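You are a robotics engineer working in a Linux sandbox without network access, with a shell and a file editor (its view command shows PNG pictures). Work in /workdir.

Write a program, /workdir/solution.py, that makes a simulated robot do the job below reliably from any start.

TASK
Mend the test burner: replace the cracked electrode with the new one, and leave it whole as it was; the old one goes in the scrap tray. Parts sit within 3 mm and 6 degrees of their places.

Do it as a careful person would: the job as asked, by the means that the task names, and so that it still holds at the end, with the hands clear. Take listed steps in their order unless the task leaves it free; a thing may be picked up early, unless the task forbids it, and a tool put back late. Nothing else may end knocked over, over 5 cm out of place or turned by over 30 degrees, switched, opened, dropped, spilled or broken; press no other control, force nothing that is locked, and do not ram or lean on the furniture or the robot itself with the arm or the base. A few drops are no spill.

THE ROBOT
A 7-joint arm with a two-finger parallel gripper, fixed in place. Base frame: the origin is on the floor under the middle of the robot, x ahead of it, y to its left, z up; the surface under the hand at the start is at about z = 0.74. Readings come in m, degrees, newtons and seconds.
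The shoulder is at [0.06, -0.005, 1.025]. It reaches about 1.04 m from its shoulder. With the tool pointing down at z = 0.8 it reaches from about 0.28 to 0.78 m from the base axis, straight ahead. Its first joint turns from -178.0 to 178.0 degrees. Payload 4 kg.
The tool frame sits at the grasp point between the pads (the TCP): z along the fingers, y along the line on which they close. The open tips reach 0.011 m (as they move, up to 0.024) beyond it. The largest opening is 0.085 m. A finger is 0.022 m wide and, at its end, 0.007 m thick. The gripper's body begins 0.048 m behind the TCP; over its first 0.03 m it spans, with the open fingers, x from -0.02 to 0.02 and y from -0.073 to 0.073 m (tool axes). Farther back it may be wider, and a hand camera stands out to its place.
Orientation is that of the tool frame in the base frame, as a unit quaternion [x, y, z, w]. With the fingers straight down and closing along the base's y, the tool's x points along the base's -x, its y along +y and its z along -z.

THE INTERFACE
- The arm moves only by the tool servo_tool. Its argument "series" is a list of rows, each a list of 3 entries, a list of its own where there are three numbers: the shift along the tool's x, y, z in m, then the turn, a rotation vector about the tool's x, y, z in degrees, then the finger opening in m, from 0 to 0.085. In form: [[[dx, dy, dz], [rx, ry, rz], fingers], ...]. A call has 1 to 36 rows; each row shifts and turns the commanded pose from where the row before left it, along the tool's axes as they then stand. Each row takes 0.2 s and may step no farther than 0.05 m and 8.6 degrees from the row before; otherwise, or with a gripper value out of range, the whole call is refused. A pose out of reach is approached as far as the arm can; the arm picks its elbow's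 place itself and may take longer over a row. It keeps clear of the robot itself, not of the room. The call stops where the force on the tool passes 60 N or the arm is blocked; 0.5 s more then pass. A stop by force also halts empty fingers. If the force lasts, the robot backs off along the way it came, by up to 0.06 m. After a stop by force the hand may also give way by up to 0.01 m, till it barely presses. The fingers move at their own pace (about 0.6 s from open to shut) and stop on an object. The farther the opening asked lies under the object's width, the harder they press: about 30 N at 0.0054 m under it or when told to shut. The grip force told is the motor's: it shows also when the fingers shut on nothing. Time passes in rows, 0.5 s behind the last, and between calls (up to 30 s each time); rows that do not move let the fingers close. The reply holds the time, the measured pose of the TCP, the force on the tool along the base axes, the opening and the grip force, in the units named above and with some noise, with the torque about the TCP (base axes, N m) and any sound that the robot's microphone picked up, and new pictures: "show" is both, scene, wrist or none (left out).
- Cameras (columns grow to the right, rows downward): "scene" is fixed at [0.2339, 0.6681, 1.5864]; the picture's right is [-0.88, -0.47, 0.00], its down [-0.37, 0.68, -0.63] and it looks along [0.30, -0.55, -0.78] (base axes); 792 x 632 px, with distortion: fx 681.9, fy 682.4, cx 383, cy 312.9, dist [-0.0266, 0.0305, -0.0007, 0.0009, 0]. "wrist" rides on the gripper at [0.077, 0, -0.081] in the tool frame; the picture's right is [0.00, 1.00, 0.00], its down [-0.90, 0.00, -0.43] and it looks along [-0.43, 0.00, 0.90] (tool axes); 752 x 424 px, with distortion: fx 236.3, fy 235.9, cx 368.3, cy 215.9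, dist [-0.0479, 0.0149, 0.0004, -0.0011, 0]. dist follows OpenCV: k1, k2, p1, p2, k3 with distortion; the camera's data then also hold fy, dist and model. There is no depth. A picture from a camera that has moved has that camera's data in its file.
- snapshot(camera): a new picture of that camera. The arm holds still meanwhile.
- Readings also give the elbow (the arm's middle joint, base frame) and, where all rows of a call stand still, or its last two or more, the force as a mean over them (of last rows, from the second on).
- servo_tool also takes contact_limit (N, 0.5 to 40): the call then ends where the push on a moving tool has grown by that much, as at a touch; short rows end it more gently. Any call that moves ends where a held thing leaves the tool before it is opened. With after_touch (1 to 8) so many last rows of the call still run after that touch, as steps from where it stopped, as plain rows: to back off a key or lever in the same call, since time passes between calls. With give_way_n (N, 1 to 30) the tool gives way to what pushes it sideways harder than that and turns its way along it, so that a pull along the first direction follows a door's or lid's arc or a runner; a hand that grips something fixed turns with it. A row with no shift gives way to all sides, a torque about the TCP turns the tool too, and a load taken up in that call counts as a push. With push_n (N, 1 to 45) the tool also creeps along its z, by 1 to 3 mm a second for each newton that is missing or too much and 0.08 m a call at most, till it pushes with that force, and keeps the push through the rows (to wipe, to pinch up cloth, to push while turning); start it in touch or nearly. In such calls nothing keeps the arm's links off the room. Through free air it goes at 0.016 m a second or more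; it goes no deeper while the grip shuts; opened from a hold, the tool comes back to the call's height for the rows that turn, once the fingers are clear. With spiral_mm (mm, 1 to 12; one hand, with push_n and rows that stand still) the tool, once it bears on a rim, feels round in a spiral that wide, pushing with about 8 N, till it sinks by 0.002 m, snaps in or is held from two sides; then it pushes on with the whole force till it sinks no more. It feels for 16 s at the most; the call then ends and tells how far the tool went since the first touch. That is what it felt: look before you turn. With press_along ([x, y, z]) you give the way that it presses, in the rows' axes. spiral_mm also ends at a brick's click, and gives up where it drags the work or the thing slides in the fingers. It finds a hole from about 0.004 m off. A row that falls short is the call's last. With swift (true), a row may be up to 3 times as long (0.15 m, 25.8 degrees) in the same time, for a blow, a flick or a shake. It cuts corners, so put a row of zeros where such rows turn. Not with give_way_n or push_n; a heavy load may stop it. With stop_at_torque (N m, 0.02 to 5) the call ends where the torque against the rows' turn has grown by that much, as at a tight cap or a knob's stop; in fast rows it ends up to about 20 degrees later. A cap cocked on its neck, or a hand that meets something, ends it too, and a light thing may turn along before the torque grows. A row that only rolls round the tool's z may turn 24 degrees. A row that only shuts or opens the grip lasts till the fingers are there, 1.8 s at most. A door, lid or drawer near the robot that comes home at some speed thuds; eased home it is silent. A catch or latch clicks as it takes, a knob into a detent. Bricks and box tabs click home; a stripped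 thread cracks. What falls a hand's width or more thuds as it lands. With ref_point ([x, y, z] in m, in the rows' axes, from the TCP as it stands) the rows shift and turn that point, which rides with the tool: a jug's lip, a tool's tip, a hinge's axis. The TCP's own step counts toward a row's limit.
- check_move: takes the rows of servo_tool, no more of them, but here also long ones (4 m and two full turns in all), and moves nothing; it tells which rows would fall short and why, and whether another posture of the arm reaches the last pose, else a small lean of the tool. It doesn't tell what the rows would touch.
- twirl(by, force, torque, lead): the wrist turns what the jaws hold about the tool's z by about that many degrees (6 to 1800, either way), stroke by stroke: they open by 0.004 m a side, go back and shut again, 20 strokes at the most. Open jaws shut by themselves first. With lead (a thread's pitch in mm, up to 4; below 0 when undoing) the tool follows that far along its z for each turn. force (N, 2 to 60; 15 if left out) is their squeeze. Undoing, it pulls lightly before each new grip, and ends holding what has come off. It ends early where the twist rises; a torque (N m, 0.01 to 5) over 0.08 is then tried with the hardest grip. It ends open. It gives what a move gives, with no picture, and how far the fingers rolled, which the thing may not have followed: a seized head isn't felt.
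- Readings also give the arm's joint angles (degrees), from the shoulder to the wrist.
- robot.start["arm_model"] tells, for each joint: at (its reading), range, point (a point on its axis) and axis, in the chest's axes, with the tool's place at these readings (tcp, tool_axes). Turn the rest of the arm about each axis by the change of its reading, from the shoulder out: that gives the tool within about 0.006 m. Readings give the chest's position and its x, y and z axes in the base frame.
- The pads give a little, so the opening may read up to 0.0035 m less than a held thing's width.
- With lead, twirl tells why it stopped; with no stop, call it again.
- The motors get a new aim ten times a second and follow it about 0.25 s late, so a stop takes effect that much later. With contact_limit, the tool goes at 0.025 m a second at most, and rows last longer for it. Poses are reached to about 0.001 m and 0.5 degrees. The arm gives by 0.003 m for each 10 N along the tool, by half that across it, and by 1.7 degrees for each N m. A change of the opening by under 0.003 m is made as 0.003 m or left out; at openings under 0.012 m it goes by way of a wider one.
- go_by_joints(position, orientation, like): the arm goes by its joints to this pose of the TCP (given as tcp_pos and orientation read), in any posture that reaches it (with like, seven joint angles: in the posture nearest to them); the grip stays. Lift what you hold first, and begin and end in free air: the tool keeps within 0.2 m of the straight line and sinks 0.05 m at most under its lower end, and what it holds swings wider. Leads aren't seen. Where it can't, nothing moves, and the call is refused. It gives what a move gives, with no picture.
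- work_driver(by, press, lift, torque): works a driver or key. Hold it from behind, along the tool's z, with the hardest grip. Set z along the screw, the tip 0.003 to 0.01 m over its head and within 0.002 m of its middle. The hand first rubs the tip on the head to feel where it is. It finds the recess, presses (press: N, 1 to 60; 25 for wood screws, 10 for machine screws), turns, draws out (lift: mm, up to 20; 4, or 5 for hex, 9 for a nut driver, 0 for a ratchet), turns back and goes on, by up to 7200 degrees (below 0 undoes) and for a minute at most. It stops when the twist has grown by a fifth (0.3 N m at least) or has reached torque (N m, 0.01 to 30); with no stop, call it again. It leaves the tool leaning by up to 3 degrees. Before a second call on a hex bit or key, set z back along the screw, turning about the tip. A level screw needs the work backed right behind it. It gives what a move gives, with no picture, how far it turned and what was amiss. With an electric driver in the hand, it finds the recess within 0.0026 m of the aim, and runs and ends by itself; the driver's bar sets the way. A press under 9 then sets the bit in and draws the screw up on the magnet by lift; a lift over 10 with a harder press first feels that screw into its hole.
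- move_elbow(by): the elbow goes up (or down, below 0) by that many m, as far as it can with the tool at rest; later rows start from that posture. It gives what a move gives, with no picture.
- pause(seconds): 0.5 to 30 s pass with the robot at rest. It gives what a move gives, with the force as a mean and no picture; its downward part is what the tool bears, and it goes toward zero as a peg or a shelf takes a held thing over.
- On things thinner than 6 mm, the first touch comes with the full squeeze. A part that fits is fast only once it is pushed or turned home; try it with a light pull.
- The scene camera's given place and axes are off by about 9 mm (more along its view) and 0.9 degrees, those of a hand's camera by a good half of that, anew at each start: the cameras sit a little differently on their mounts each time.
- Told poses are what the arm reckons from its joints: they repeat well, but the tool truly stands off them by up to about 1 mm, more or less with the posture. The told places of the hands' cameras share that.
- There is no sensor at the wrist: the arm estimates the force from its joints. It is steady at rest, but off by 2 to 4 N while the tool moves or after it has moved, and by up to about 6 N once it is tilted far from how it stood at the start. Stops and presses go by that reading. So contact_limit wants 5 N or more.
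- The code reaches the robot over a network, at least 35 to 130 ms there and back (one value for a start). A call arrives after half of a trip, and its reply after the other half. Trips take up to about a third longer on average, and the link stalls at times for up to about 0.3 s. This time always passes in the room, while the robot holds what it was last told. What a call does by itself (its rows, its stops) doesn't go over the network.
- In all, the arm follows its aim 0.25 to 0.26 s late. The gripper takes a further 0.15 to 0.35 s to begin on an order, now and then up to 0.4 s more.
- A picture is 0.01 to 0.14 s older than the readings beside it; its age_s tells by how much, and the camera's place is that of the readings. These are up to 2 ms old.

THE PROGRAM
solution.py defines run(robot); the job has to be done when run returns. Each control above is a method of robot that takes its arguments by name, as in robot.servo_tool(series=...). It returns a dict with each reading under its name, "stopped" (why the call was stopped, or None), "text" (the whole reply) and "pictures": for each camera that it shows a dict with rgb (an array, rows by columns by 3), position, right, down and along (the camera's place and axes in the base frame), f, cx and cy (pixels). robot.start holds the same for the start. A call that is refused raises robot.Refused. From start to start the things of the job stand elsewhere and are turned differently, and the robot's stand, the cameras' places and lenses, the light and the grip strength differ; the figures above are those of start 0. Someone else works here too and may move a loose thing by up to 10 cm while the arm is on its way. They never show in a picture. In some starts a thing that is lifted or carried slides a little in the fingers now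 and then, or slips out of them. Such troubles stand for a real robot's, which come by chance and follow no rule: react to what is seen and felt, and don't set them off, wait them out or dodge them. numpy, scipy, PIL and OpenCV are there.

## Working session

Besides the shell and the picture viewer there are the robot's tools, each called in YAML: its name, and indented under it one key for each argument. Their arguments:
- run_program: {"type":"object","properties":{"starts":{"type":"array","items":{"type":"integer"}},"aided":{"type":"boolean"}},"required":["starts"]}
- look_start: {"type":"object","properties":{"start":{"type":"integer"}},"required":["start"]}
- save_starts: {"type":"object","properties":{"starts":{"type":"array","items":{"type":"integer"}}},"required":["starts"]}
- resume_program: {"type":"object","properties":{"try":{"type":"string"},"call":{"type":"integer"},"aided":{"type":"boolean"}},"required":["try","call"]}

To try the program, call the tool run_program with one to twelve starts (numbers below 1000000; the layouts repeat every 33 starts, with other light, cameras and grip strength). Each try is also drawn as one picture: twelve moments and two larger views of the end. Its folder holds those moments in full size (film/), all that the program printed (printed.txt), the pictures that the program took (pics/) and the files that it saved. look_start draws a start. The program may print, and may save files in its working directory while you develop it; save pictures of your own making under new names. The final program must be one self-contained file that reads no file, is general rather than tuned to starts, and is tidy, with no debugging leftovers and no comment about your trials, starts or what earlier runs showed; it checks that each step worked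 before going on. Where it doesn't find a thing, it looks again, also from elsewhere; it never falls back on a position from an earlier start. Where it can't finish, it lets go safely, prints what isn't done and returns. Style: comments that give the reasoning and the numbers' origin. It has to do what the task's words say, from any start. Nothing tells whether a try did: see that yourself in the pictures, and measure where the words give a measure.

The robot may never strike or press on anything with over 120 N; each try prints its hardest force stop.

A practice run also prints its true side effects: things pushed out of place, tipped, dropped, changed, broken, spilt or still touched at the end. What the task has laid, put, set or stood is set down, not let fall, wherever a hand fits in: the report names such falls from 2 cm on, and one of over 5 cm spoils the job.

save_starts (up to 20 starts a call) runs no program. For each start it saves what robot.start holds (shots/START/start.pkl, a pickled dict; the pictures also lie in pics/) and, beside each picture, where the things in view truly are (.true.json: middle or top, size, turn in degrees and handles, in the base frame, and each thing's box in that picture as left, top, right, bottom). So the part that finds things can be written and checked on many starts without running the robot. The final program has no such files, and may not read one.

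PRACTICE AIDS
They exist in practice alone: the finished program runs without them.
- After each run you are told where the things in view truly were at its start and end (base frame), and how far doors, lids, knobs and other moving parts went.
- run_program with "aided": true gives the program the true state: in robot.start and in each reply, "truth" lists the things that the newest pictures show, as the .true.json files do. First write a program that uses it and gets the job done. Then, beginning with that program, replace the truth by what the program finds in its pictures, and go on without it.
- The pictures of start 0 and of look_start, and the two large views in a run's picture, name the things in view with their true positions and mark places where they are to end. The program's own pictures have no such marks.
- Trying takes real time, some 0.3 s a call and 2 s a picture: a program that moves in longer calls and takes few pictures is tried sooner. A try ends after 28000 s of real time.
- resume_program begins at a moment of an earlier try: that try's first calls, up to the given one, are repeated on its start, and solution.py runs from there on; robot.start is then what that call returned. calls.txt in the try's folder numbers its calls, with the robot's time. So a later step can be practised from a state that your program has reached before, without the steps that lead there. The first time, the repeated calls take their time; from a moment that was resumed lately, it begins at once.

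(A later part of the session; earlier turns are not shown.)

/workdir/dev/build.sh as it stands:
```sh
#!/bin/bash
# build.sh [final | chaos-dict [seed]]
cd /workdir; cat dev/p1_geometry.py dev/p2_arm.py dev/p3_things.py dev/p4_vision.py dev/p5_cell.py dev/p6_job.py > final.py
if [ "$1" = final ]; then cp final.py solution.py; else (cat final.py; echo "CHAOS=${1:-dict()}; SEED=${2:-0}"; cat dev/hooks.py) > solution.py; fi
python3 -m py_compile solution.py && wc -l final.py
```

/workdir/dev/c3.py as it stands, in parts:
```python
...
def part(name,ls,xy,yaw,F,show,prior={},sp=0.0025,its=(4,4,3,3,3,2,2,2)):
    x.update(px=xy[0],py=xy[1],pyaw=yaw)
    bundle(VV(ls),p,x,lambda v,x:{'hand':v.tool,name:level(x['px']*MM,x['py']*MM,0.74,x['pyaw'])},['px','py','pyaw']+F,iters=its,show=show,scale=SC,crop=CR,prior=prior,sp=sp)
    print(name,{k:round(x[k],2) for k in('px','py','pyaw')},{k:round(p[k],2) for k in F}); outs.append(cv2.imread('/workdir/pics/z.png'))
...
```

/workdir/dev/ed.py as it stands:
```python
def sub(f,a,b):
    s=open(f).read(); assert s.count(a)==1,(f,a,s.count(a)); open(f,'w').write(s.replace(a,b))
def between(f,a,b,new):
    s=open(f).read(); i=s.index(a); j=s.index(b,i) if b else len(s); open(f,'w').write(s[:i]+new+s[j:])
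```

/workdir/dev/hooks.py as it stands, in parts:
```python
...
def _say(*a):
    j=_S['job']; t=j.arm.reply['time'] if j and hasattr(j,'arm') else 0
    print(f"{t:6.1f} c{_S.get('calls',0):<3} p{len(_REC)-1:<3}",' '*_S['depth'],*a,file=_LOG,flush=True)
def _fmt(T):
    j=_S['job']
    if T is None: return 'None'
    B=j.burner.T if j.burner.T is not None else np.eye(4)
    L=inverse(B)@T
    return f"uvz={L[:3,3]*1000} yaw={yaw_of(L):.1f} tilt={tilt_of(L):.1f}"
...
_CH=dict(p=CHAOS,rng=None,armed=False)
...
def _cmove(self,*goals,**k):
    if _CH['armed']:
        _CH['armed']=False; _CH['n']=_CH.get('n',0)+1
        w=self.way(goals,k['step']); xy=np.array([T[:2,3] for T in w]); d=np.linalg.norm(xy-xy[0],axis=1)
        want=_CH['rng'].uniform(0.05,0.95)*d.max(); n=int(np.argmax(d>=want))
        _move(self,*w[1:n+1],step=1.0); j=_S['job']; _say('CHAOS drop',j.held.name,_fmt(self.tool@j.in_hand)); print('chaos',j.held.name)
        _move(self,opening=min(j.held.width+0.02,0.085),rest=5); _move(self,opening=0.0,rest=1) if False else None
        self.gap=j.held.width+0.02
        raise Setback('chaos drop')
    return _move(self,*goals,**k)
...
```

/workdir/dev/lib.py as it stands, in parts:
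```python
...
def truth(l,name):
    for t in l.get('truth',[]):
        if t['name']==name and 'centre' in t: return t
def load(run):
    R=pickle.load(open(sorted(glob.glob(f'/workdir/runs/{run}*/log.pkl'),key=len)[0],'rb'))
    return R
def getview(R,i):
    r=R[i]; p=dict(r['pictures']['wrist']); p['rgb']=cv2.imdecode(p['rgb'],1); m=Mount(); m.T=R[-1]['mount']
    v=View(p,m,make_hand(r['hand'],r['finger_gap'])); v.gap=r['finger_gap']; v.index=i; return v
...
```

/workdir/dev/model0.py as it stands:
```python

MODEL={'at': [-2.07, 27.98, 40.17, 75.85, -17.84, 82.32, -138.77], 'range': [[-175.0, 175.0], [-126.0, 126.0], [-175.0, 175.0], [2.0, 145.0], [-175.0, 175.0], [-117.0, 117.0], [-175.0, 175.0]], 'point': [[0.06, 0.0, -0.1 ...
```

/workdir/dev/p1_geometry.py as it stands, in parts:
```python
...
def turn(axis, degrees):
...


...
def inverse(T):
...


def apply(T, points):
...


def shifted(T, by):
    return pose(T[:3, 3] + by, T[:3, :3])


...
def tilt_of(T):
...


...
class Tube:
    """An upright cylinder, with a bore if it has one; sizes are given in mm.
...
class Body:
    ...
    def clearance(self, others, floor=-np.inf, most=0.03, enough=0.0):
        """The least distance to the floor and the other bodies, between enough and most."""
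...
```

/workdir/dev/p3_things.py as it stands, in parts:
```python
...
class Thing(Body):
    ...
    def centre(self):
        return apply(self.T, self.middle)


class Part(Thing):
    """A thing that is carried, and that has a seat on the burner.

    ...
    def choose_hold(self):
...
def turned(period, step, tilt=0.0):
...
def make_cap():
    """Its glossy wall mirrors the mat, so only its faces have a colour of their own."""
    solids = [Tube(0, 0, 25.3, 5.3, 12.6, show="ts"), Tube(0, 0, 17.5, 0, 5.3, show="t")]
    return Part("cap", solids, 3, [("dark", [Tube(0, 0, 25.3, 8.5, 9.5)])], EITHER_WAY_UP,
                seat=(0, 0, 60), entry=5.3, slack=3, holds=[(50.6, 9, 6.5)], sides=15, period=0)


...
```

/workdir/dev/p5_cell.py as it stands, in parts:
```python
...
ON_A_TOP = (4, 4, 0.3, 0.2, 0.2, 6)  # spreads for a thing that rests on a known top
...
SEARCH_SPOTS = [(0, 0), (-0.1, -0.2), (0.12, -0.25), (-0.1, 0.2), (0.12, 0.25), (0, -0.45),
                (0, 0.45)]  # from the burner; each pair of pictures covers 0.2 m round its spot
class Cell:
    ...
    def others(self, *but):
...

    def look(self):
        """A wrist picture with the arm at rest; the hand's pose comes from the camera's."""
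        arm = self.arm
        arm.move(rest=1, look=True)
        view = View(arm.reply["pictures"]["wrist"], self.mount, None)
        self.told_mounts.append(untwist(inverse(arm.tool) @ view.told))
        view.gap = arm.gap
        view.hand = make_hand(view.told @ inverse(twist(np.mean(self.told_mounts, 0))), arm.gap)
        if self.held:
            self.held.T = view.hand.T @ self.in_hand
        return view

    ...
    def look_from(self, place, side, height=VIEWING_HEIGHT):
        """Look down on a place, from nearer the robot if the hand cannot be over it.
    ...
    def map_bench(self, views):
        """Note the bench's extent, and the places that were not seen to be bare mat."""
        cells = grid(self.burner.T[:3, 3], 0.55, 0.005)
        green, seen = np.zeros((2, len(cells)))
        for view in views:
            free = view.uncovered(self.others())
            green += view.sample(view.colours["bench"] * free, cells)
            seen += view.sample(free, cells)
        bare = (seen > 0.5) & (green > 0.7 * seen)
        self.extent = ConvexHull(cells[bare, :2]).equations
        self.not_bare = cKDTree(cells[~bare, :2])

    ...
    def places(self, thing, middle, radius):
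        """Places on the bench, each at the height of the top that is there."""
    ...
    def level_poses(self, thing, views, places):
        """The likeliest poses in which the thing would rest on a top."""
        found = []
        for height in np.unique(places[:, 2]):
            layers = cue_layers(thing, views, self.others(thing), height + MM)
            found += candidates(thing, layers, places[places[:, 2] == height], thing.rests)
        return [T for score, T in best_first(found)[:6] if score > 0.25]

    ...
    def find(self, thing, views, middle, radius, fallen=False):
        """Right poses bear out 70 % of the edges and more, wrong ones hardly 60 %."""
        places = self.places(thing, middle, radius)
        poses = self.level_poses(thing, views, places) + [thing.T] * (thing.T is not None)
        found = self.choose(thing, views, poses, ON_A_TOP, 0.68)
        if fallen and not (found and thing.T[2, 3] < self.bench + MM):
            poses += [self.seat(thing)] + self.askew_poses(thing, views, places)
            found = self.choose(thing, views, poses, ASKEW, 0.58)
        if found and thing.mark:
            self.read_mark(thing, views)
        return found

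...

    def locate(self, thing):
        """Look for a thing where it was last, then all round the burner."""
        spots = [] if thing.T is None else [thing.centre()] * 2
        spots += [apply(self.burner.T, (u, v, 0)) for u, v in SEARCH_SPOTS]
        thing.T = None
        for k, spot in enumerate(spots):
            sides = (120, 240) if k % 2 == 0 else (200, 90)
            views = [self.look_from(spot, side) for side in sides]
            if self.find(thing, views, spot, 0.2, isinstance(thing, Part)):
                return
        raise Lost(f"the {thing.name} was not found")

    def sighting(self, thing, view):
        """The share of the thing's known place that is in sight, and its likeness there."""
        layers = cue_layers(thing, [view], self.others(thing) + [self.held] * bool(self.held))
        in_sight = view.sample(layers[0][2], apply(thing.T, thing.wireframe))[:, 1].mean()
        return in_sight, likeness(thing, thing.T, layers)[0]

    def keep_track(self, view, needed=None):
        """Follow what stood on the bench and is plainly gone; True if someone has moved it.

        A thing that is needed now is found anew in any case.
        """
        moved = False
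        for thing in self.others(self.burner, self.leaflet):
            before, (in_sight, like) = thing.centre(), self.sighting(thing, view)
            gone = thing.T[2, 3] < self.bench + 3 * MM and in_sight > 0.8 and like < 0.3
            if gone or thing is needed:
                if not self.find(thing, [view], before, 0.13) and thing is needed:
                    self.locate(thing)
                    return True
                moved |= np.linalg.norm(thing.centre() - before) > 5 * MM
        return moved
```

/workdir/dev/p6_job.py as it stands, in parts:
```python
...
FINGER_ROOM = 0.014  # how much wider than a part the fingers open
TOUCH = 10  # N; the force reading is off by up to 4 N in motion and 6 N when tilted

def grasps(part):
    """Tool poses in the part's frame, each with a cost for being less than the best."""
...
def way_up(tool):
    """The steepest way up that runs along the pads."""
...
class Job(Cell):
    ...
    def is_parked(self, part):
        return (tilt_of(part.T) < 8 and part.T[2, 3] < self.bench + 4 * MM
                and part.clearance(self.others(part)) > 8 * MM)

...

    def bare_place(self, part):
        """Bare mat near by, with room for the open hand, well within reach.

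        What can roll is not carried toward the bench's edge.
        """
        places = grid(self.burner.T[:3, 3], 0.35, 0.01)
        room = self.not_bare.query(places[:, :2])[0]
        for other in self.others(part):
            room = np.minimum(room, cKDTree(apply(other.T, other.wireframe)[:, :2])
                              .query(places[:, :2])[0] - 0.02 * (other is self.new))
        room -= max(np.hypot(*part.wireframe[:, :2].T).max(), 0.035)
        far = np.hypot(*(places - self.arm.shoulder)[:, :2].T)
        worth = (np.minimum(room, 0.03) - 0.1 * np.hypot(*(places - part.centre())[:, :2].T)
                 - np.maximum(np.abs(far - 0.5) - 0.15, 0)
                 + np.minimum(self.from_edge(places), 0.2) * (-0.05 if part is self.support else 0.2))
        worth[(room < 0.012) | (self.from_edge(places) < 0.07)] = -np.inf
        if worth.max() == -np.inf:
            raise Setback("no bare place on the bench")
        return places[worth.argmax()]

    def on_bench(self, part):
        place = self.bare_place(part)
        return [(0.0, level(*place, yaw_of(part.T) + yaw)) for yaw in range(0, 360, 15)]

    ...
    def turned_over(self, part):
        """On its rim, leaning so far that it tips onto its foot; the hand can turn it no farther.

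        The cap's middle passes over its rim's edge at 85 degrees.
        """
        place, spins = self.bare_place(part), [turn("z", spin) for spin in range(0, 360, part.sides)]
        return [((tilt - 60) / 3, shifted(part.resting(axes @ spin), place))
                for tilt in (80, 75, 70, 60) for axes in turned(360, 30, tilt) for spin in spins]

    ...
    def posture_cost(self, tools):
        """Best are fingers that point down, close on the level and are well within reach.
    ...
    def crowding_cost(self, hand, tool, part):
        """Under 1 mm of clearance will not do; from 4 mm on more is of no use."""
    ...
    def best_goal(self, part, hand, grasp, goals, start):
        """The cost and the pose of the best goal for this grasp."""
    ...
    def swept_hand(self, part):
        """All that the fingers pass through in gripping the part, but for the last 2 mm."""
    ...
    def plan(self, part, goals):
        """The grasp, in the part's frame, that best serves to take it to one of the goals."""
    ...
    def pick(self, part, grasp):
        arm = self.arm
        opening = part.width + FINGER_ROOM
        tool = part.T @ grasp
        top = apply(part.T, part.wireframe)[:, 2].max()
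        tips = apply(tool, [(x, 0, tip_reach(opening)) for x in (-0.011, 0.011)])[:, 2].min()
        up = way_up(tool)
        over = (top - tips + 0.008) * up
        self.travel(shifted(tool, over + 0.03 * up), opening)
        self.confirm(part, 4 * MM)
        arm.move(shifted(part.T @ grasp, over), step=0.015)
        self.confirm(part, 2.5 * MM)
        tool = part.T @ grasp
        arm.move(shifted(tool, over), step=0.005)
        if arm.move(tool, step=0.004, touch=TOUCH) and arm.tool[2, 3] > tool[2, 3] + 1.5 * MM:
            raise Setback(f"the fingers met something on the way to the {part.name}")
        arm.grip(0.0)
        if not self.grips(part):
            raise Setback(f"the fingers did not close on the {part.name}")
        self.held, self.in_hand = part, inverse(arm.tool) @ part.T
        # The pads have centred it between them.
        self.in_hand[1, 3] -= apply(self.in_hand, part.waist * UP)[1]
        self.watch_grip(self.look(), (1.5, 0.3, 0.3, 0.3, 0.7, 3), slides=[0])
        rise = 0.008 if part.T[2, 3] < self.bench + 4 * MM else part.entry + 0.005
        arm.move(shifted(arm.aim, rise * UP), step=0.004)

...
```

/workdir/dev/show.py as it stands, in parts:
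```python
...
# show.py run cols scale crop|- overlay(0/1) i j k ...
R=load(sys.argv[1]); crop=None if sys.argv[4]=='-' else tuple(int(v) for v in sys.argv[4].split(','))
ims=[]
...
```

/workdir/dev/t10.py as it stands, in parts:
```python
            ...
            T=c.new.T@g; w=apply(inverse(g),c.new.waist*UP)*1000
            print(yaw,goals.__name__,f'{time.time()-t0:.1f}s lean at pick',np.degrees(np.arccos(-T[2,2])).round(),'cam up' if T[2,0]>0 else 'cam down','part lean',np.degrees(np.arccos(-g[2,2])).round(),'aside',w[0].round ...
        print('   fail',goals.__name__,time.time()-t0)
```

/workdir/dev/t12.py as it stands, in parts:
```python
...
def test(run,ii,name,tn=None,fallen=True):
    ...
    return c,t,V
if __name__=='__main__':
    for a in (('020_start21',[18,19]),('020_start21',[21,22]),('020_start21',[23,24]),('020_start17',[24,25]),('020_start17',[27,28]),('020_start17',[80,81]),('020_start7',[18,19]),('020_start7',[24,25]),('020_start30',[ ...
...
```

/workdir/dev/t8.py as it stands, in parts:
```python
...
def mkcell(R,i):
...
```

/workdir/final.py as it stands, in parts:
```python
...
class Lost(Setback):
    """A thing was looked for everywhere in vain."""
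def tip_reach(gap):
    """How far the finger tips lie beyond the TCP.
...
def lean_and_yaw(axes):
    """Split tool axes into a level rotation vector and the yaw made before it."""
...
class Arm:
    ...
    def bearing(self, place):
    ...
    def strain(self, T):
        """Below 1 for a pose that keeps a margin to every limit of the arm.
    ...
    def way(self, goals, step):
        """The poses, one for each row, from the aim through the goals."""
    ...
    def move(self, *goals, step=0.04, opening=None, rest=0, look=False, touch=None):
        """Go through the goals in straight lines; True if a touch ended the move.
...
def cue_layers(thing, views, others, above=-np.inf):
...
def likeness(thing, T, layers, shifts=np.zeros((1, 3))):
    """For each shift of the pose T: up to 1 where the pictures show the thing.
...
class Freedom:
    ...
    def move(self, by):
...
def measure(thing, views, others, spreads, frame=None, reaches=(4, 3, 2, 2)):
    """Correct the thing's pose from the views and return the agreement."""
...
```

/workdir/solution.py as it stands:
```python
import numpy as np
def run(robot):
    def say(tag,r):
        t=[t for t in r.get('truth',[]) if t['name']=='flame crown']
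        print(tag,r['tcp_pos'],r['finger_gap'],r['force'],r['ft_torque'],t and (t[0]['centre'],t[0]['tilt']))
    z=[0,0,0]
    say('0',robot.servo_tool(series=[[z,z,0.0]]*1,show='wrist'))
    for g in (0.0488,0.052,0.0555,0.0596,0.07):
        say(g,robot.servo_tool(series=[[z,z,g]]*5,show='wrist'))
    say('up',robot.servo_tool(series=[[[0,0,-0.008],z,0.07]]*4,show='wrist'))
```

View /workdir/pics/z.png

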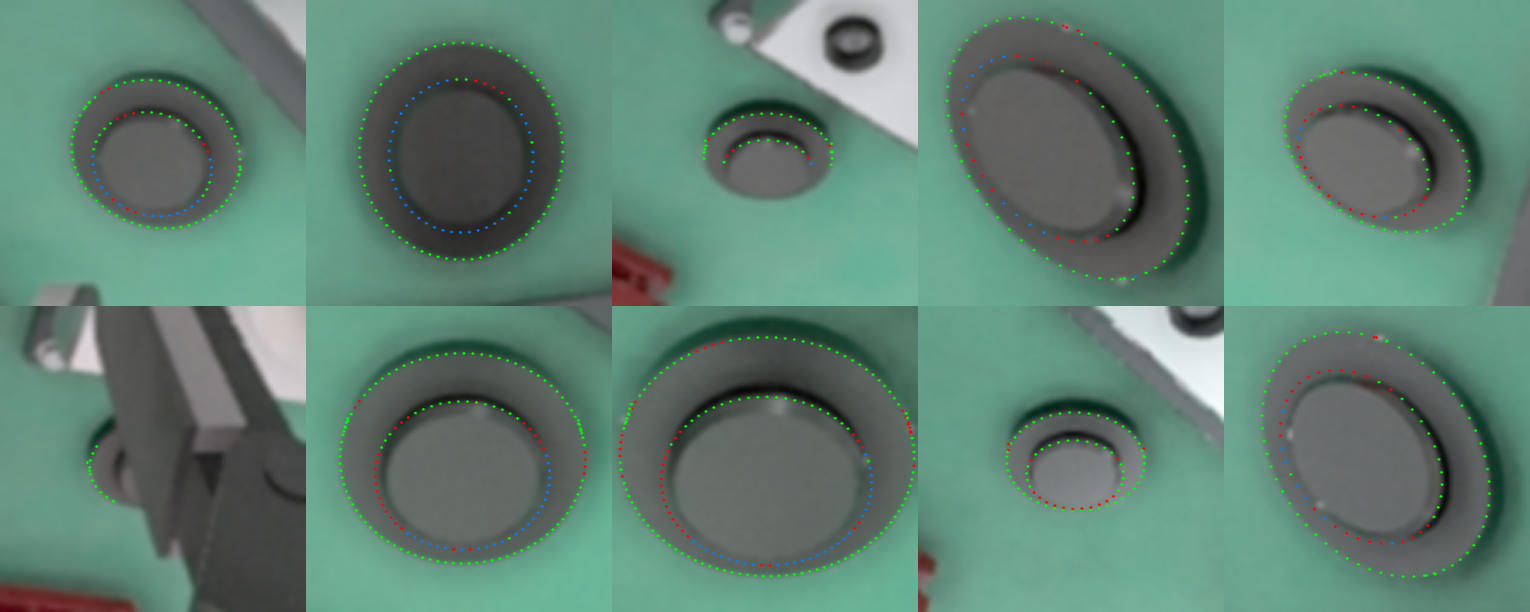

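```bash
cd /workdir/dev; python3 - <<'E'
from t12 import *
sets=[]
for run,ii in (('020_start21',[18,19]),('020_start21',[21,22]),('020_start21',[59,60]),('020_start17',[24,25]),('020_start17',[27,28])):
    R=load(run); c=mkcell(R,ii[0]); V=[getview(R,i) for i in ii]; tr=truth(R[ii[1]],'enamel cap'); sets.append((c,V,tr))
for z in (-0.7,0,0.7):
  for r in (14.5,15,15.5,16,16.5,17):
    out=[]
    for c,V,tr in sets:
        t=c.cap; t.solids[1].radius=r*MM; t.solids[1].z0=z*MM
        t.T=shifted(t.rests[1],np.r_[tr['centre'][:2],c.bench]); out.append(measure(t,V,c.others(t),ON_A_TOP))
    print(z,r,np.array(out),np.mean(out).round(2))
E
```

```text
-0.7 14.5 [0.97 0.88 0.92 0.86 0.94] 0.91
-0.7 15 [0.96 0.9  0.98 0.89 0.96] 0.94
-0.7 15.5 [0.93 0.83 0.89 0.88 0.85] 0.88
-0.7 16 [0.63 0.67 0.62 0.74 0.78] 0.69
-0.7 16.5 [0.66 0.69 0.7  0.75 0.78] 0.72
-0.7 17 [0.7  0.7  0.75 0.79 0.84] 0.76
0 14.5 [0.95 0.8  0.83 0.88 0.9 ] 0.87
0 15 [0.96 0.87 0.96 0.86 0.96] 0.92
0 15.5 [0.94 0.81 0.83 0.88 0.83] 0.86
0 16 [0.68 0.73 0.73 0.8  0.75] 0.74
0 16.5 [0.68 0.78 0.73 0.78 0.84] 0.76
0 17 [0.7  0.82 0.81 0.8  0.88] 0.8
0.7 14.5 [0.91 0.76 0.79 0.83 0.86] 0.83
0.7 15 [0.95 0.76 0.82 0.86 0.88] 0.85
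0.7 15.5 [0.94 0.77 0.81 0.88 0.81] 0.84
0.7 16 [0.75 0.78 0.77 0.88 0.83] 0.8
0.7 16.5 [0.7  0.9  0.83 0.81 0.92] 0.83
0.7 17 [0.71 0.86 0.83 0.8  0.89] 0.82
```

```bash
cd /workdir/dev; python3 - <<'E'
from ed import *
sub('p3_things.py','Tube(0, 0, 17.5, 0, 5.3, show="t")','Tube(0, 0, 15, 0, 5.3, show="t")')
between('p5_cell.py','    def locate(self, thing):','    def sighting','''    def locate(self, thing):
        """Look for a thing where it was last, then all round the burner.

        What shows at the side of the pictures is looked at again from over it.
        """
        spots = [] if thing.T is None else [thing.centre()] * 2
        spots += [apply(self.burner.T, (u, v, 0)) for u, v in SEARCH_SPOTS]
        for k, spot in enumerate(spots):
            thing.T = None
            if self.look_for(thing, spot, 0.2, (200, 90) if k % 2 else (120, 240)) and (
                    np.hypot(*(thing.centre() - spot)[:2]) < 0.04
                    or self.look_for(thing, thing.centre(), 0.04, (240, 120))):
                return
        thing.T = None
        raise Lost(f"the {thing.name} was not found")

    def look_for(self, thing, spot, radius, sides):
        views = [self.look_from(spot, side) for side in sides]
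        return self.find(thing, views, spot, radius, fallen=isinstance(thing, Part))

''')
E
python3 t12.py; cat > t13.py <<'E'
from t8 import *
import model0
R=load('020_start21'); c=mkcell(R,7); V=[getview(R,i) for i in range(7)]; c.map_bench(V); c=(lambda d:(setattr(d,'extent',c.extent),setattr(d,'not_bare',c.not_bare),d)[-1])(mkcell(R,18))
class Rb: pass
rb=Rb(); rb.start=dict(R[18],arm_model=model0.MODEL); c.arm=Arm(rb); c.order=[c.new,c.crown,c.cap,c.support]
def rep(p,goals):
    t0=time.time(); c.lay=p.T[:3,:3]; p.choose_hold(); G=goals(p); g=c.plan(p,G)
    if g is None: print(p.name,goals.__name__,'None',f'{time.time()-t0:.1f}s'); return
    T=p.T@g; w=apply(inverse(g),p.waist*UP)*1000; _,goal=c.best_goal(p,c.swept_hand(p),g,G,T); E=goal@g
    print(p.name,goals.__name__,f'{time.time()-t0:.1f}s lean at pick',np.degrees(np.arccos(-T[2,2])).round(),'cam up' if T[2,0]>0 else 'cam down','aside',w[0].round(1),'depth',(tip_reach(p.width)*1000-w[2]).round(1),'goal tilt',tilt_of(goal).round(),'lean',np.degrees(np.arccos(-E[2,2])).round(),'strain',c.arm.strain(T).round(2),c.arm.strain(E).round(2),apply(inverse(c.burner.T),goal[:3,3])*1000)
    return g
if __name__=='__main__':
  for p in (c.cap,c.crown):
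    for uv in ((0.01,0.132),(-0.05,-0.17)):
        p.T=shifted(p.rests[1],apply(c.burner.T,uv+(0,)))
        rep(p,c.on_bench); rep(p,c.turned_over); p.T=None
E
python3 t13.py
```

```text
020_start21 [18, 19] cap err [ 0.3  -0.6  -0.38] tilt 180 true 180 edges 0.96 like 0.99 3.5s
020_start21 [21, 22] cap err [ 5.17  0.43 -0.6 ] tilt 0 true 180 edges 0.71 like 1.00 0.6s
020_start21 [23, 24] cap err [ 0.72 -0.75 -0.68] tilt 180 true 180 edges 0.98 like 0.93 2.8s
020_start17 [24, 25] cap err [ 1.56  0.26 -0.63] tilt 179 true 180 edges 0.88 like 1.00 2.0s
020_start17 [27, 28] cap err [ 1.99  0.15 -0.02] tilt 180 true 180 edges 0.96 like 0.94 2.3s
020_start17 [80, 81] cap err [ 1.42  0.35 -0.56] tilt 0 true 0 edges 0.93 like 0.98 0.4s
020_start7 [18, 19] cap err [ 0.45 -0.26  0.44] tilt 8 true 4 edges 0.83 like 0.67 2.3s
020_start7 [24, 25] cap err [-0.49  0.01  0.03] tilt 0 true 0 edges 0.83 like 0.99 0.4s
020_start30 [18, 19] cap err [-0.41 -0.46 -0.93] tilt 26 true 27 edges 0.81 like 0.30 2.2s
cap on_bench None 0.2s
cap turned_over None 7.5s
cap on_bench None 0.3s
cap turned_over None 8.4s
flame crown on_bench None 0.4s
flame crown turned_over 22.6s lean at pick 40.0 cam down aside 0.0 depth 4.9 goal tilt 70.0 lean 70.0 strain 0.53 0.11 [ -0.91 159.61  29.89]
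flame crown on_bench None 0.5s
flame crown turned_over 26.1s lean at pick 70.0 cam up aside -4.0 depth 7.0 goal tilt 70.0 lean 40.0 strain 0.92 0.41 [ -45.51 -177.74   29.89]
```

```bash
cd /workdir/dev; python3 - <<'E'
from ed import *
sub('p3_things.py','''slack=3, holds=[(50.6, 9, 6.5)], sides=15, period=0)''','''slack=3, holds=[(50.6, 9, 6.5), (50.6, 6.5, 4.5)],
                sides=15, period=0)''')
sub('p3_things.py','''        return apply(self.T, self.middle)
''','''        return apply(self.T, self.middle)

    def heights(self):
        return apply(self.T, self.wireframe)[:, 2]
''')
sub('p5_cell.py','not (found and thing.T[2, 3] < self.bench + MM)','not (found and self.is_on_bench(thing))')
sub('p5_cell.py','gone = thing.T[2, 3] < self.bench + 3 * MM and in_sight','gone = self.is_on_bench(thing) and in_sight')
sub('p5_cell.py','''    def look(self):''','''    def is_on_bench(self, thing):
        return thing.heights().min() < self.bench + 3 * MM

    def look(self):''')
f='p6_job.py'
sub(f,'''        return (tilt_of(part.T) < 8 and part.T[2, 3] < self.bench + 4 * MM
''','''        return (tilt_of(part.T) < 8 and self.is_on_bench(part)
''')
sub(f,'''        top = apply(part.T, part.wireframe)[:, 2].max()
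        tips''','''        tips''')
sub(f,"over = (top - tips + 0.008) * up","over = (part.heights().max() - tips + 0.008) * up")
sub(f,"rise = 0.008 if part.T[2, 3] < self.bench + 4 * MM else","rise = 0.008 if self.is_on_bench(part) else")
sub(f,'''        top = apply(part.T, part.wireframe)[:, 2].max()
        away = -arm.aim[:3, 2] if tipping else way_up(arm.aim)
        arm.move(shifted(arm.aim, (max(top - arm.aim[2, 3], 0) + 0.045) * away), step=0.008)''','''        far = max(part.heights().max() - arm.aim[2, 3], 0) + 0.045
        away = -arm.aim[:3, 2] if tipping else way_up(arm.aim)
        arm.move(shifted(arm.aim, far * away), step=0.008)''')
E
sed -i 's/for p in (c.cap,c.crown):/for p in (c.cap,):/' t13.py; python3 t13.py; python3 - <<'E'
from t12 import *
c,t,V=test('020_start21',[21,22],'cap'); t.T=None
for T in c.level_poses(t,V,c.places(t,V[0].hand.T[:3,3],0.2)):
    t.T=T; c0=t.centre(); l=likeness(t,T,cue_layers(t,V,[]))[0]; print(c0*1000,tilt_of(T),l,measure(t,V,c.others(t),ON_A_TOP,reaches=(9,6,4,3,2,2)),t.centre()*1000)
E
```

```text
cap on_bench None 0.3s
cap turned_over 10.2s lean at pick 40.0 cam down aside 7.5 depth 1.1 goal tilt 75.0 lean 65.0 strain 0.37 0.6 [  8.32 153.99  22.99]
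cap on_bench None 0.2s
cap turned_over 11.6s lean at pick 60.0 cam up aside -7.5 depth 3.2 goal tilt 80.0 lean 40.0 strain 0.93 0.72 [ -45.17 -167.01   23.95]
020_start21 [21, 22] cap err [ 5.17  0.43 -0.6 ] tilt 0 true 180 edges 0.71 like 1.00 0.3s
[256.39 573.6  746.56] 0.0 0.5144494417551402 0.6829268292682927 [252.17 574.43 746.4 ]
[421.39 456.6  754.56] 180.0 0.19811476000401373 0.29411764705882354 [418.73 459.93 754.49]
[316.39 564.6  754.56] 180.0 0.11572844273335225 0.2727272727272727 [316.38 561.69 754.62]
[319.39 564.6  754.56] 0.0 0.11461793087624214 0.22058823529411764 [321.26 560.28 754.62]
[349.39 504.6  776.56] 0.0 0.10860815301103696 0.29411764705882354 [349.26 503.92 776.59]
[349.39 501.6  776.56] 0.0 0.14331720615255422 0.4583333333333333 [347.07 491.96 776.52]
```

```bash
cd /workdir/dev; sed -i 's/return \[T for score, T in best_first(found)\[:6\] if score > 0.25\]/return [T for score, T in best_first(found)[:12] if score > 0.25]/' p5_cell.py; python3 - <<'E'
from t12 import *
c,t,V=test('020_start21',[21,22],'cap')
E
./build.sh "dict(**{'*':0.25},max=2)" 1
```

```text
020_start21 [21, 22] cap err [ 5.17  0.43 -0.6 ] tilt 0 true 180 edges 0.71 like 1.00 0.5s
1692 final.py
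```

run_program:
  starts: [21,17]
  aided: true

```text
start 21: the program ran to its end; ended at 446 s after 213 calls; force stops 0; side effects: none; picture: runs/022_start21/film.png
truly, at the start (base frame, m): new electrode middle [0.483, 0.457, 0.759], turned 12.0 degrees; flame crown middle [0.333, 0.474, 0.789], turned -135.0 degrees; enamel cap middle [0.332, 0.474, 0.807], turned -45.0 degrees; pan support middle [0.332, 0.474, 0.801], turned -45.0 degrees; cracked electrode middle [0.311, 0.452, 0.792], turned -45.0 degrees; scrap tray top [0.156, 0.721, 0.746], turned -45.0 degrees; electrode board middle [0.509, 0.368, 0.749], turned -45.0 degrees
truly, at the end (base frame, m): new electrode middle [0.311, 0.452, 0.792], turned 14.0 degrees; flame crown middle [0.333, 0.474, 0.789], turned -137.0 degrees; enamel cap middle [0.333, 0.474, 0.807], turned -1.0 degrees; pan support middle [0.333, 0.474, 0.801], turned -45.0 degrees; cracked electrode middle [0.156, 0.721, 0.765], turned -65.0 degrees; scrap tray top [0.156, 0.721, 0.746], turned -45.0 degrees; electrode board middle [0.509, 0.368, 0.749], turned -45.0 degrees; leaflet middle [0.574, 0.563, 0.873], turned -44.0 degrees; scrap tray middle [0.156, 0.721, 0.757], turned -45.0 degrees
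chaos cap
setback 17 chaos drop
chaos cap
setback 23 chaos drop
The burner is whole again with the new electrode; the old one is in the scrap tray.

start 17: the program ran to its end; ended at 1322 s after 592 calls; force stops 0; side effects: none; picture: runs/022_start17/film.png
truly, at the start (base frame, m): new electrode middle [0.31, 0.317, 0.759], turned -145.0 degrees; flame crown middle [0.297, 0.509, 0.789], turned -135.0 degrees; enamel cap middle [0.297, 0.509, 0.807], turned -45.0 degrees; pan support middle [0.297, 0.509, 0.801], turned -45.0 degrees; cracked electrode middle [0.275, 0.487, 0.792], turned -45.0 degrees; scrap tray top [0.12, 0.757, 0.746], turned -45.0 degrees; electrode board middle [0.474, 0.403, 0.749], turned -45.0 degrees
truly, at the end (base frame, m): new electrode middle [0.31, 0.317, 0.759], turned -145.0 degrees; flame crown middle [0.297, 0.509, 0.789], turned -135.0 degrees; enamel cap middle [0.188, 0.616, 0.747], turned 12.0 degrees; pan support middle [0.078, 0.529, 0.771], turned -41.0 degrees; cracked electrode middle [0.275, 0.487, 0.792], turned -45.0 degrees; scrap tray top [0.12, 0.757, 0.746], turned -45.0 degrees; scrap tray middle [0.12, 0.757, 0.757], turned -45.0 degrees; leaflet middle [0.511, 0.667, 0.873], turned -57.0 degrees; electrode board middle [0.474, 0.403, 0.749], turned -45.0 degrees
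chaos pan support
setback 10 chaos drop
chaos cap
setback 23 chaos drop
setback 216 too many steps went amiss
Not done: too many steps went amiss.
```

```bash
cd /workdir; sed -n '/CHAOS drop cap/,$p' runs/022_start17/log.txt | grep -v "measure cap \[[0-9]*, [0-9]*\] 0.[0-9]* .*ERR=\[ *-\?[0-9][0-9]" | head -48 | cut -c1-200; grep "choose cap" runs/022_start17/log.txt | awk '{print $NF}' | tr '\n' ' '
```

```text
 184.6 c66  p23       CHAOS drop cap uvz=[-0.38 77.88 59.13] yaw=0.2 tilt=0.5
 186.6 c67  p23       SETBACK travel chaos drop
 186.6 c67  p23    free_hand
 188.8 c68  p23    LOCATE cap
 196.2 c72  p25      measure cap [24, 25] 0.92 uvz=[ -0.66 139.59  12.6 ] yaw=141.5 tilt=180.0 moved=[ 0.88 -1.69 -0.  ]   ERR=[ 1.74  0.16 -0.56] true yaw=136.0 tilt=180
 196.2 c72  p25      measure cap [24, 25] 0.61 uvz=[ -0.62 140.05  -0.12] yaw=-49.7 tilt=0.0 moved=[ 0.59  1.66 -0.12]   ERR=[ 1.44  0.51 -0.68] true yaw=136.0 tilt=180
 196.2 c72  p25      measure cap [24, 25] 0.91 uvz=[ -0.64 139.59  12.68] yaw=137.0 tilt=180.0 moved=[ 0.9  -4.67  0.08]   ERR=[ 1.75  0.17 -0.48] true yaw=136.0 tilt=180
 196.2 c72  p25     choose cap True uvz=[ -0.66 139.59  12.6 ] yaw=141.5 tilt=180.0  ERR=[ 1.74  0.16 -0.56] true yaw=136.0 tilt=180
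 204.0 c76  p27      measure cap [26, 27] 0.54 uvz=[ -0.46 141.65  -0.19] yaw=-48.8 tilt=0.0 moved=[-1.31  1.6  -0.19]   ERR=[ 0.43  1.76 -0.74] true yaw=136.0 tilt=180
 204.0 c76  p27      measure cap [26, 27] 0.88 uvz=[ -0.5  139.97  12.86] yaw=137.1 tilt=179.9 moved=[-0.15  0.39  0.26]   ERR=[ 1.58  0.54 -0.3 ] true yaw=136.0 tilt=180
 204.0 c76  p27      measure cap [26, 27] 0.88 uvz=[ -0.53 140.    12.85] yaw=156.1 tilt=180.0 moved=[-0.2   0.38  0.25]   ERR=[ 1.54  0.54 -0.31] true yaw=136.0 tilt=180
 204.0 c76  p27     choose cap True uvz=[ -0.53 140.    12.85] yaw=156.1 tilt=180.0  ERR=[ 1.54  0.54 -0.31] true yaw=136.0 tilt=180
 204.0 c76  p27    === TRANSFER cap on_bench cpu=67
 204.0 c76  p27     plan None
 204.0 c76  p27     plan None
 204.0 c76  p27     plan rel yaw=259 lean=0 aside=-0.0 depth=3.1 strain=0.59
 204.0 c76  p27     pick
 224.2 c79  p28       measure cap [28] 0.84 uvz=[ -0.46 139.03  12.88] yaw=154.9 tilt=180.0 moved=[ 0.73 -0.63  0.03]   ERR=[ 2.27 -0.09 -0.28] true yaw=136.0 tilt=180
 226.1 c81  p29       measure cap [29] 0.69 uvz=[ -0.62 139.06  12.95] yaw=152.6 tilt=179.9 moved=[-0.14 -0.08  0.07]   ERR=[ 2.14 -0.17 -0.21] true yaw=136.0 tilt=180
 232.0 c85  p30      grip cap [30] 0.68 uvz=[ -1.53 139.07  13.4 ] yaw=152.5 tilt=179.7 inhand waist=[ 0.47 -0.21 17.91] gap=0.0508  ERR=[ 1.48 -0.79  0.24] true yaw=136.0 tilt=180
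 233.7 c86  p30     place
 234.4 c87  p31      grip cap [31] 0.81 0.84 0.25 0.36 uvz=[ -1.93 139.22  22.05] yaw=152.5 tilt=179.3 inhand waist=[ 1.07 -0.28 17.28] gap=0.0508  ERR=[1.08 0.07 0.89] true yaw=136.0 tilt=180
 238.8 c89  p32      grip cap [32] 0.83 0.81 0.31 0.42 uvz=[  0.29 155.14  22.16] yaw=80.4 tilt=179.7 inhand waist=[ 1.46 -0.24 16.96] gap=0.0508  ERR=[1.41 0.8  1.  ] true yaw=64.0 tilt=179
 242.7 c91  p32      lowered to uvz=[  0.12 155.56  12.61] yaw=80.3 tilt=180.0 height=1.8 force [1.0, -1.2, -1.5]
 246.8 c93  p32     inspect
 252.2 c96  p34      measure cap [33, 34] 0.91 uvz=[ -0.08 154.94  13.88] yaw=80.4 tilt=179.5 moved=[ 0.13 -1.32  1.27]   ERR=[1.29 0.37 0.72] true yaw=64.0 tilt=180
 252.2 c96  p34    === TRANSFER cap on_bench cpu=80
 252.2 c96  p34     plan None
 252.2 c96  p34     plan None
 252.2 c96  p34     plan rel yaw=212 lean=0 aside=-0.0 depth=4.5 strain=0.64
 252.2 c96  p34     pick
 275.0 c98  p35       measure cap [35] 0.92 uvz=[ -0.68 154.9   13.91] yaw=80.6 tilt=179.6 moved=[-0.39 -0.44  0.03]   ERR=[ 0.9  -0.07  0.75] true yaw=64.0 tilt=180
 277.0 c100 p36       measure cap [36] 0.89 uvz=[ -0.77 155.02  13.96] yaw=81.0 tilt=179.7 moved=[-0.14  0.03  0.05]   ERR=[ 0.76 -0.04  0.8 ] true yaw=64.0 tilt=180
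 283.1 c104 p37      grip cap [37] 0.82 uvz=[ -0.91 154.9   14.05] yaw=81.1 tilt=179.4 inhand waist=[ 0.31 -0.19 16.58] gap=0.0508  ERR=[ 0.73 -0.13  0.89] true yaw=64.0 tilt=180
 284.8 c105 p37     place
 285.6 c106 p38      grip cap [38] 0.85 0.48 0.33 0.40 uvz=[ -1.1  154.78  21.63] yaw=81.1 tilt=179.0 inhand waist=[ 0.42 -0.21 16.42] gap=0.0508  ERR=[0.68 0.69 1.47] true yaw=64.0 tilt=180
 288.9 c108 p39      grip cap [39] 0.87 0.84 0.28 0.39 uvz=[  0.06 155.52  21.59] yaw=52.9 tilt=179.7 inhand waist=[ 0.59 -0.2  16.31] gap=0.0508  ERR=[0.96 0.9  1.43] true yaw=36.0 tilt=179
 292.6 c110 p39      lowered to uvz=[  0.16 155.59  12.8 ] yaw=52.9 tilt=179.5 height=1.8 force [0.3, -0.4, 0.4]
 296.8 c112 p39     inspect
 302.1 c115 p41      measure cap [40, 41] 0.91 uvz=[  0.33 155.37  13.73] yaw=52.9 tilt=179.7 moved=[ 0.58 -0.36  0.92]   ERR=[1.3  0.01 0.57] true yaw=36.0 tilt=180
 302.1 c115 p41    === TRANSFER cap on_bench cpu=99
 302.1 c115 p41     plan None
 302.1 c115 p41     plan None
 302.1 c115 p41     plan rel yaw=274 lean=0 aside=0.0 depth=3.1 strain=0.63
 302.1 c115 p41     pick
 321.6 c117 p42       measure cap [42] 0.92 uvz=[  0.09 154.92  13.81] yaw=52.9 tilt=179.7 moved=[ 0.14 -0.48  0.09]   ERR=[ 1.45 -0.47  0.66] true yaw=36.0 tilt=180
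 323.6 c119 p43       measure cap [43] 0.86 uvz=[ -0.4  155.15  13.93] yaw=53.1 tilt=179.8 moved=[-0.51 -0.19  0.11]   ERR=[ 0.94 -0.66  0.77] true yaw=36.0 tilt=180
 329.1 c123 p44      grip cap [44] 0.71 uvz=[ -0.84 154.53  13.87] yaw=53.0 tilt=179.5 inhand waist=[-0.49 -0.26 18.11] gap=0.0504  ERR=[ 0.99 -0.39  0.71] true yaw=36.0 tilt=180
tilt=180 tilt=180 
```

```bash
cd /workdir/dev; python3 - <<'E'
from ed import *
sub('p3_things.py','''    solids = [Tube(0, 0, 25.3, 5.3, 12.6, show="ts"), Tube(0, 0, 15, 0, 5.3, show="t")]''','''    solids = [Tube(0, 0, 25.3, 5.3, 12.6, show="ts"), Tube(0, 0, 15, 0, 5.3, show="t"),
              Tube(0, 0, 8, 12.6, 13.8, show="")]''')
sub('t13.py',"load('020_start21')","load(sys.argv[1])"); sub('t13.py',"mkcell(R,18)","mkcell(R,int(sys.argv[2]))")
E
cat > t14.py <<'E'
from t13 import *
p=c.cap; p.T=shifted(p.rests[1],np.r_[p.centre()[:2],c.bench]); p.choose_hold(); hand=c.swept_hand(p)
print('shoulder dist',np.hypot(*(p.centre()-c.arm.shoulder)[:2]))
poses,costs=grasps(p); T=p.T@poses; pc=c.posture_cost(T); lean=np.degrees(np.arccos(-T[:,2,2])).round()*np.sign(T[:,2,0])
for L in (-45,-40,-35,-30,50,55,60,65):
    ks=np.flatnonzero((lean==L)&(pc<np.inf)); free=[];ok=[]
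    for k in ks:
        hand.T=T[k]
        if hand.clearance([],c.bench,4*MM,MM)>MM and hand.clearance([p],most=MM)>=MM:
            free.append(k)
            if c.crowding_cost(hand,T[k],p)<np.inf: ok.append(k)
    print(L,len(ks),len(free),len(ok),sorted(set(int((lean_and_yaw(T[k][:3,:3])[1]-c.arm.bearing(T[k][:3,3]))%360) for k in ok)))
rep(p,c.turned_over)
E
python3 t14.py 022_start17 35
```

```text
shoulder dist 0.6370490135130945
-45 206 0 0 []
-40 240 72 4 [266]
-35 253 91 7 [265, 266]
-30 260 104 8 [265, 266]
50 260 78 0 []
55 260 65 0 []
60 248 65 0 []
65 240 0 0 []
cap turned_over None 13.0s/workdir/dev/t14.py:4: RuntimeWarning: invalid value encountered in arccos
  poses,costs=grasps(p); T=p.T@poses; pc=c.posture_cost(T); lean=np.degrees(np.arccos(-T[:,2,2])).round()*np.sign(T[:,2,0])
```

```bash
cd /workdir/dev; python3 - <<'E'
from ed import *
f='p6_job.py'
sub(f,'''    def bare_place(self, part):
        """Bare mat near by, with room for the open hand, well within reach.
''','''    def bare_place(self, part, wanted=0.03):
        """Bare mat near by, well within reach, with the wanted room round the part for the hand.
''')
sub(f,"np.minimum(room, 0.03)","np.minimum(room, wanted)")
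sub(f,'''        place = self.bare_place(part)
        by =''','''        place = self.bare_place(part, LEANING_ROOM)
        by =''')
sub(f,'''        place, spins = self.bare_place(part), [turn("z", spin) for spin in range(0, 360, part.sides)]
''','''        place, spins = self.bare_place(part, LEANING_ROOM), turned(360, part.sides)
''')
sub(f,'''TOUCH = 10''','''LEANING_ROOM = 0.12  # a hand that leans by 60 degrees passes over the parts from this far on
TOUCH = 10''')
E
cat >> t14.py <<'E'
p.T=shifted(p.rests[1],c.bare_place(p,0.12)); print(apply(inverse(c.burner.T),p.centre())*1000); rep(p,c.turned_over)
E
python3 t14.py 022_start17 35 2>&1 | tail -3
```

```text
cap turned_over 11.1s lean at pick 40.0 cam down aside 7.5 depth 3.2 goal tilt 75.0 lean 65.0 strain 0.82 0.72 [ -42.07 -348.18   23.06]
[ -35.63 -346.45    6.9 ]
cap turned_over 18.1s lean at pick 40.0 cam down aside 7.5 depth 3.1 goal tilt 75.0 lean 65.0 strain 0.65 0.72 [ -42.07 -348.18   23.05]
```

```bash
cd /workdir/dev; python3 - <<'E'
from ed import *
sub('hooks.py',"""        _move(self,*w[1:n+1],step=1.0); j=_S['job'];""","""        j=_S['job']
        if _CH['p'].get('edge'):
            w=self.way(goals,0.004); L=np.array([apply(inverse(j.burner.T)@T@j.in_hand,j.held.middle)[:2] for T in w]); e=np.max(np.abs(L)-(0.065,0.069),axis=1)
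            want=_CH['rng'].uniform(*_CH['p']['edge']); n=int(np.argmin(np.abs(e-want)))
            if abs(e[n]-want)>0.005 or n<1: _CH['n']-=1; return _move(self,*goals,**k)
            w=w[:n+1][::-4][::-1]; w=[None]+w; n=len(w)-1
        _move(self,*w[1:n+1],step=1.0);""")
E
./build.sh "dict(**{'cap':1,'flame crown':1},max=3,edge=(0.0,0.014))" 1
```

```text
1694 final.py
```

run_program:
  starts: [17,22,23,25]
  aided: true

```text
start 17: the program ran to its end; ended at 627 s after 281 calls; force stops 0; side effects: none; picture: runs/023_start17/film.png
truly, at the start (base frame, m): new electrode middle [0.31, 0.317, 0.759], turned -145.0 degrees; flame crown middle [0.297, 0.509, 0.789], turned -135.0 degrees; enamel cap middle [0.297, 0.509, 0.807], turned -45.0 degrees; pan support middle [0.297, 0.509, 0.801], turned -45.0 degrees; cracked electrode middle [0.275, 0.487, 0.792], turned -45.0 degrees; scrap tray top [0.12, 0.757, 0.746], turned -45.0 degrees; electrode board middle [0.474, 0.403, 0.749], turned -45.0 degrees
truly, at the end (base frame, m): new electrode middle [0.275, 0.487, 0.792], turned -141.0 degrees; flame crown middle [0.297, 0.509, 0.789], turned -135.0 degrees; enamel cap middle [0.297, 0.508, 0.807], turned 44.0 degrees; pan support middle [0.298, 0.508, 0.801], turned -45.0 degrees; cracked electrode middle [0.121, 0.758, 0.765], turned -85.0 degrees; scrap tray top [0.12, 0.757, 0.746], turned -45.0 degrees; electrode board middle [0.474, 0.403, 0.749], turned -45.0 degrees; leaflet middle [0.511, 0.667, 0.873], turned -57.0 degrees; scrap tray middle [0.12, 0.757, 0.757], turned -45.0 degrees
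chaos cap
setback 17 chaos drop
chaos flame crown
setback 32 chaos drop
chaos flame crown
setback 59 chaos drop
setback 72 the arm was stopped: stopped in row 14: the held thing left the tool; the commanded pose is now the measured one
The burner is whole again with the new electrode; the old one is in the scrap tray.

start 22: the program ran to its end; ended at 645 s after 278 calls; force stops 0; side effects: none; picture: runs/023_start22/film.png
truly, at the start (base frame, m): new electrode middle [0.405, -0.109, 0.759], turned -58.0 degrees; flame crown middle [0.52, 0.0, 0.789], turned 180.0 degrees; enamel cap middle [0.52, 0.0, 0.807], turned -90.0 degrees; pan support middle [0.52, 0.0, 0.801], turned -90.0 degrees; cracked electrode middle [0.489, 0.0, 0.792], turned -90.0 degrees; scrap tray top [0.57, 0.3, 0.746], turned -90.0 degrees; electrode board middle [0.57, -0.2, 0.749], turned -90.0 degrees
truly, at the end (base frame, m): new electrode middle [0.489, 0.0, 0.792], turned -53.0 degrees; flame crown middle [0.52, 0.0, 0.789], turned -180.0 degrees; enamel cap middle [0.519, 0.0, 0.807], turned -104.0 degrees; pan support middle [0.52, -0.001, 0.801], turned -90.0 degrees; cracked electrode middle [0.569, 0.3, 0.765], turned -90.0 degrees; scrap tray top [0.57, 0.3, 0.746], turned -90.0 degrees; electrode board middle [0.57, -0.2, 0.749], turned -90.0 degrees; leaflet middle [0.757, 0.088, 0.873], turned -89.0 degrees; scrap tray middle [0.57, 0.3, 0.757], turned -90.0 degrees
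chaos cap
setback 29 chaos drop
setback 37 the arm fell short of its goal
setback 38 the cap cannot be set down as it is held
chaos flame crown
setback 51 chaos drop
The burner is whole again with the new electrode; the old one is in the scrap tray.

start 23: the program ran to its end; ended at 624 s after 275 calls; force stops 0; side effects: none; picture: runs/023_start23/film.png
truly, at the start (base frame, m): new electrode middle [0.589, 0.3, 0.759], turned -139.0 degrees; flame crown middle [0.474, 0.474, 0.789], turned -135.0 degrees; enamel cap middle [0.474, 0.474, 0.807], turned -45.0 degrees; pan support middle [0.474, 0.474, 0.801], turned -45.0 degrees; cracked electrode middle [0.452, 0.452, 0.792], turned -45.0 degrees; scrap tray top [0.297, 0.721, 0.746], turned -45.0 degrees; electrode board middle [0.651, 0.368, 0.749], turned -45.0 degrees
truly, at the end (base frame, m): new electrode middle [0.452, 0.452, 0.792], turned -124.0 degrees; flame crown middle [0.474, 0.474, 0.789], turned -136.0 degrees; enamel cap middle [0.473, 0.475, 0.807], turned -19.0 degrees; pan support middle [0.473, 0.473, 0.801], turned -45.0 degrees; cracked electrode middle [0.297, 0.722, 0.765], turned -65.0 degrees; scrap tray top [0.297, 0.721, 0.746], turned -45.0 degrees; electrode board middle [0.651, 0.368, 0.749], turned -45.0 degrees; leaflet middle [0.657, 0.73, 0.873], turned -46.0 degrees; scrap tray middle [0.297, 0.721, 0.757], turned -45.0 degrees
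chaos cap
setback 17 chaos drop
chaos flame crown
setback 39 chaos drop
moved seen 66
setback 66 the flame crown is not where it was
chaos flame crown
setback 72 chaos drop
The burner is whole again with the new electrode; the old one is in the scrap tray.

start 25: the program ran to its end; ended at 559 s after 240 calls; force stops 0; side effects: none; picture: runs/023_start25/film.png
truly, at the start (base frame, m): new electrode middle [0.529, 0.342, 0.759], turned 172.0 degrees; flame crown middle [0.439, 0.509, 0.789], turned -135.0 degrees; enamel cap middle [0.439, 0.509, 0.807], turned -45.0 degrees; pan support middle [0.439, 0.509, 0.801], turned -45.0 degrees; cracked electrode middle [0.417, 0.487, 0.792], turned -45.0 degrees; scrap tray top [0.262, 0.757, 0.746], turned -45.0 degrees; electrode board middle [0.615, 0.403, 0.749], turned -45.0 degrees
truly, at the end (base frame, m): new electrode middle [0.417, 0.488, 0.792], turned 172.0 degrees; flame crown middle [0.439, 0.51, 0.789], turned -137.0 degrees; enamel cap middle [0.439, 0.509, 0.807], turned 1.0 degrees; pan support middle [0.438, 0.508, 0.801], turned -45.0 degrees; cracked electrode middle [0.261, 0.758, 0.765], turned 15.0 degrees; scrap tray top [0.262, 0.757, 0.746], turned -45.0 degrees; electrode board middle [0.615, 0.403, 0.749], turned -45.0 degrees; leaflet middle [0.651, 0.677, 0.873], turned -31.0 degrees; scrap tray middle [0.262, 0.757, 0.757], turned -45.0 degrees
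chaos cap
setback 17 chaos drop
chaos cap
setback 25 chaos drop
chaos flame crown
setback 33 chaos drop
setback 62 the arm was stopped: stopped in row 11: the held thing left the tool; the commanded pose is now the measured one
The burner is whole again with the new electrode; the old one is in the scrap tray.
```

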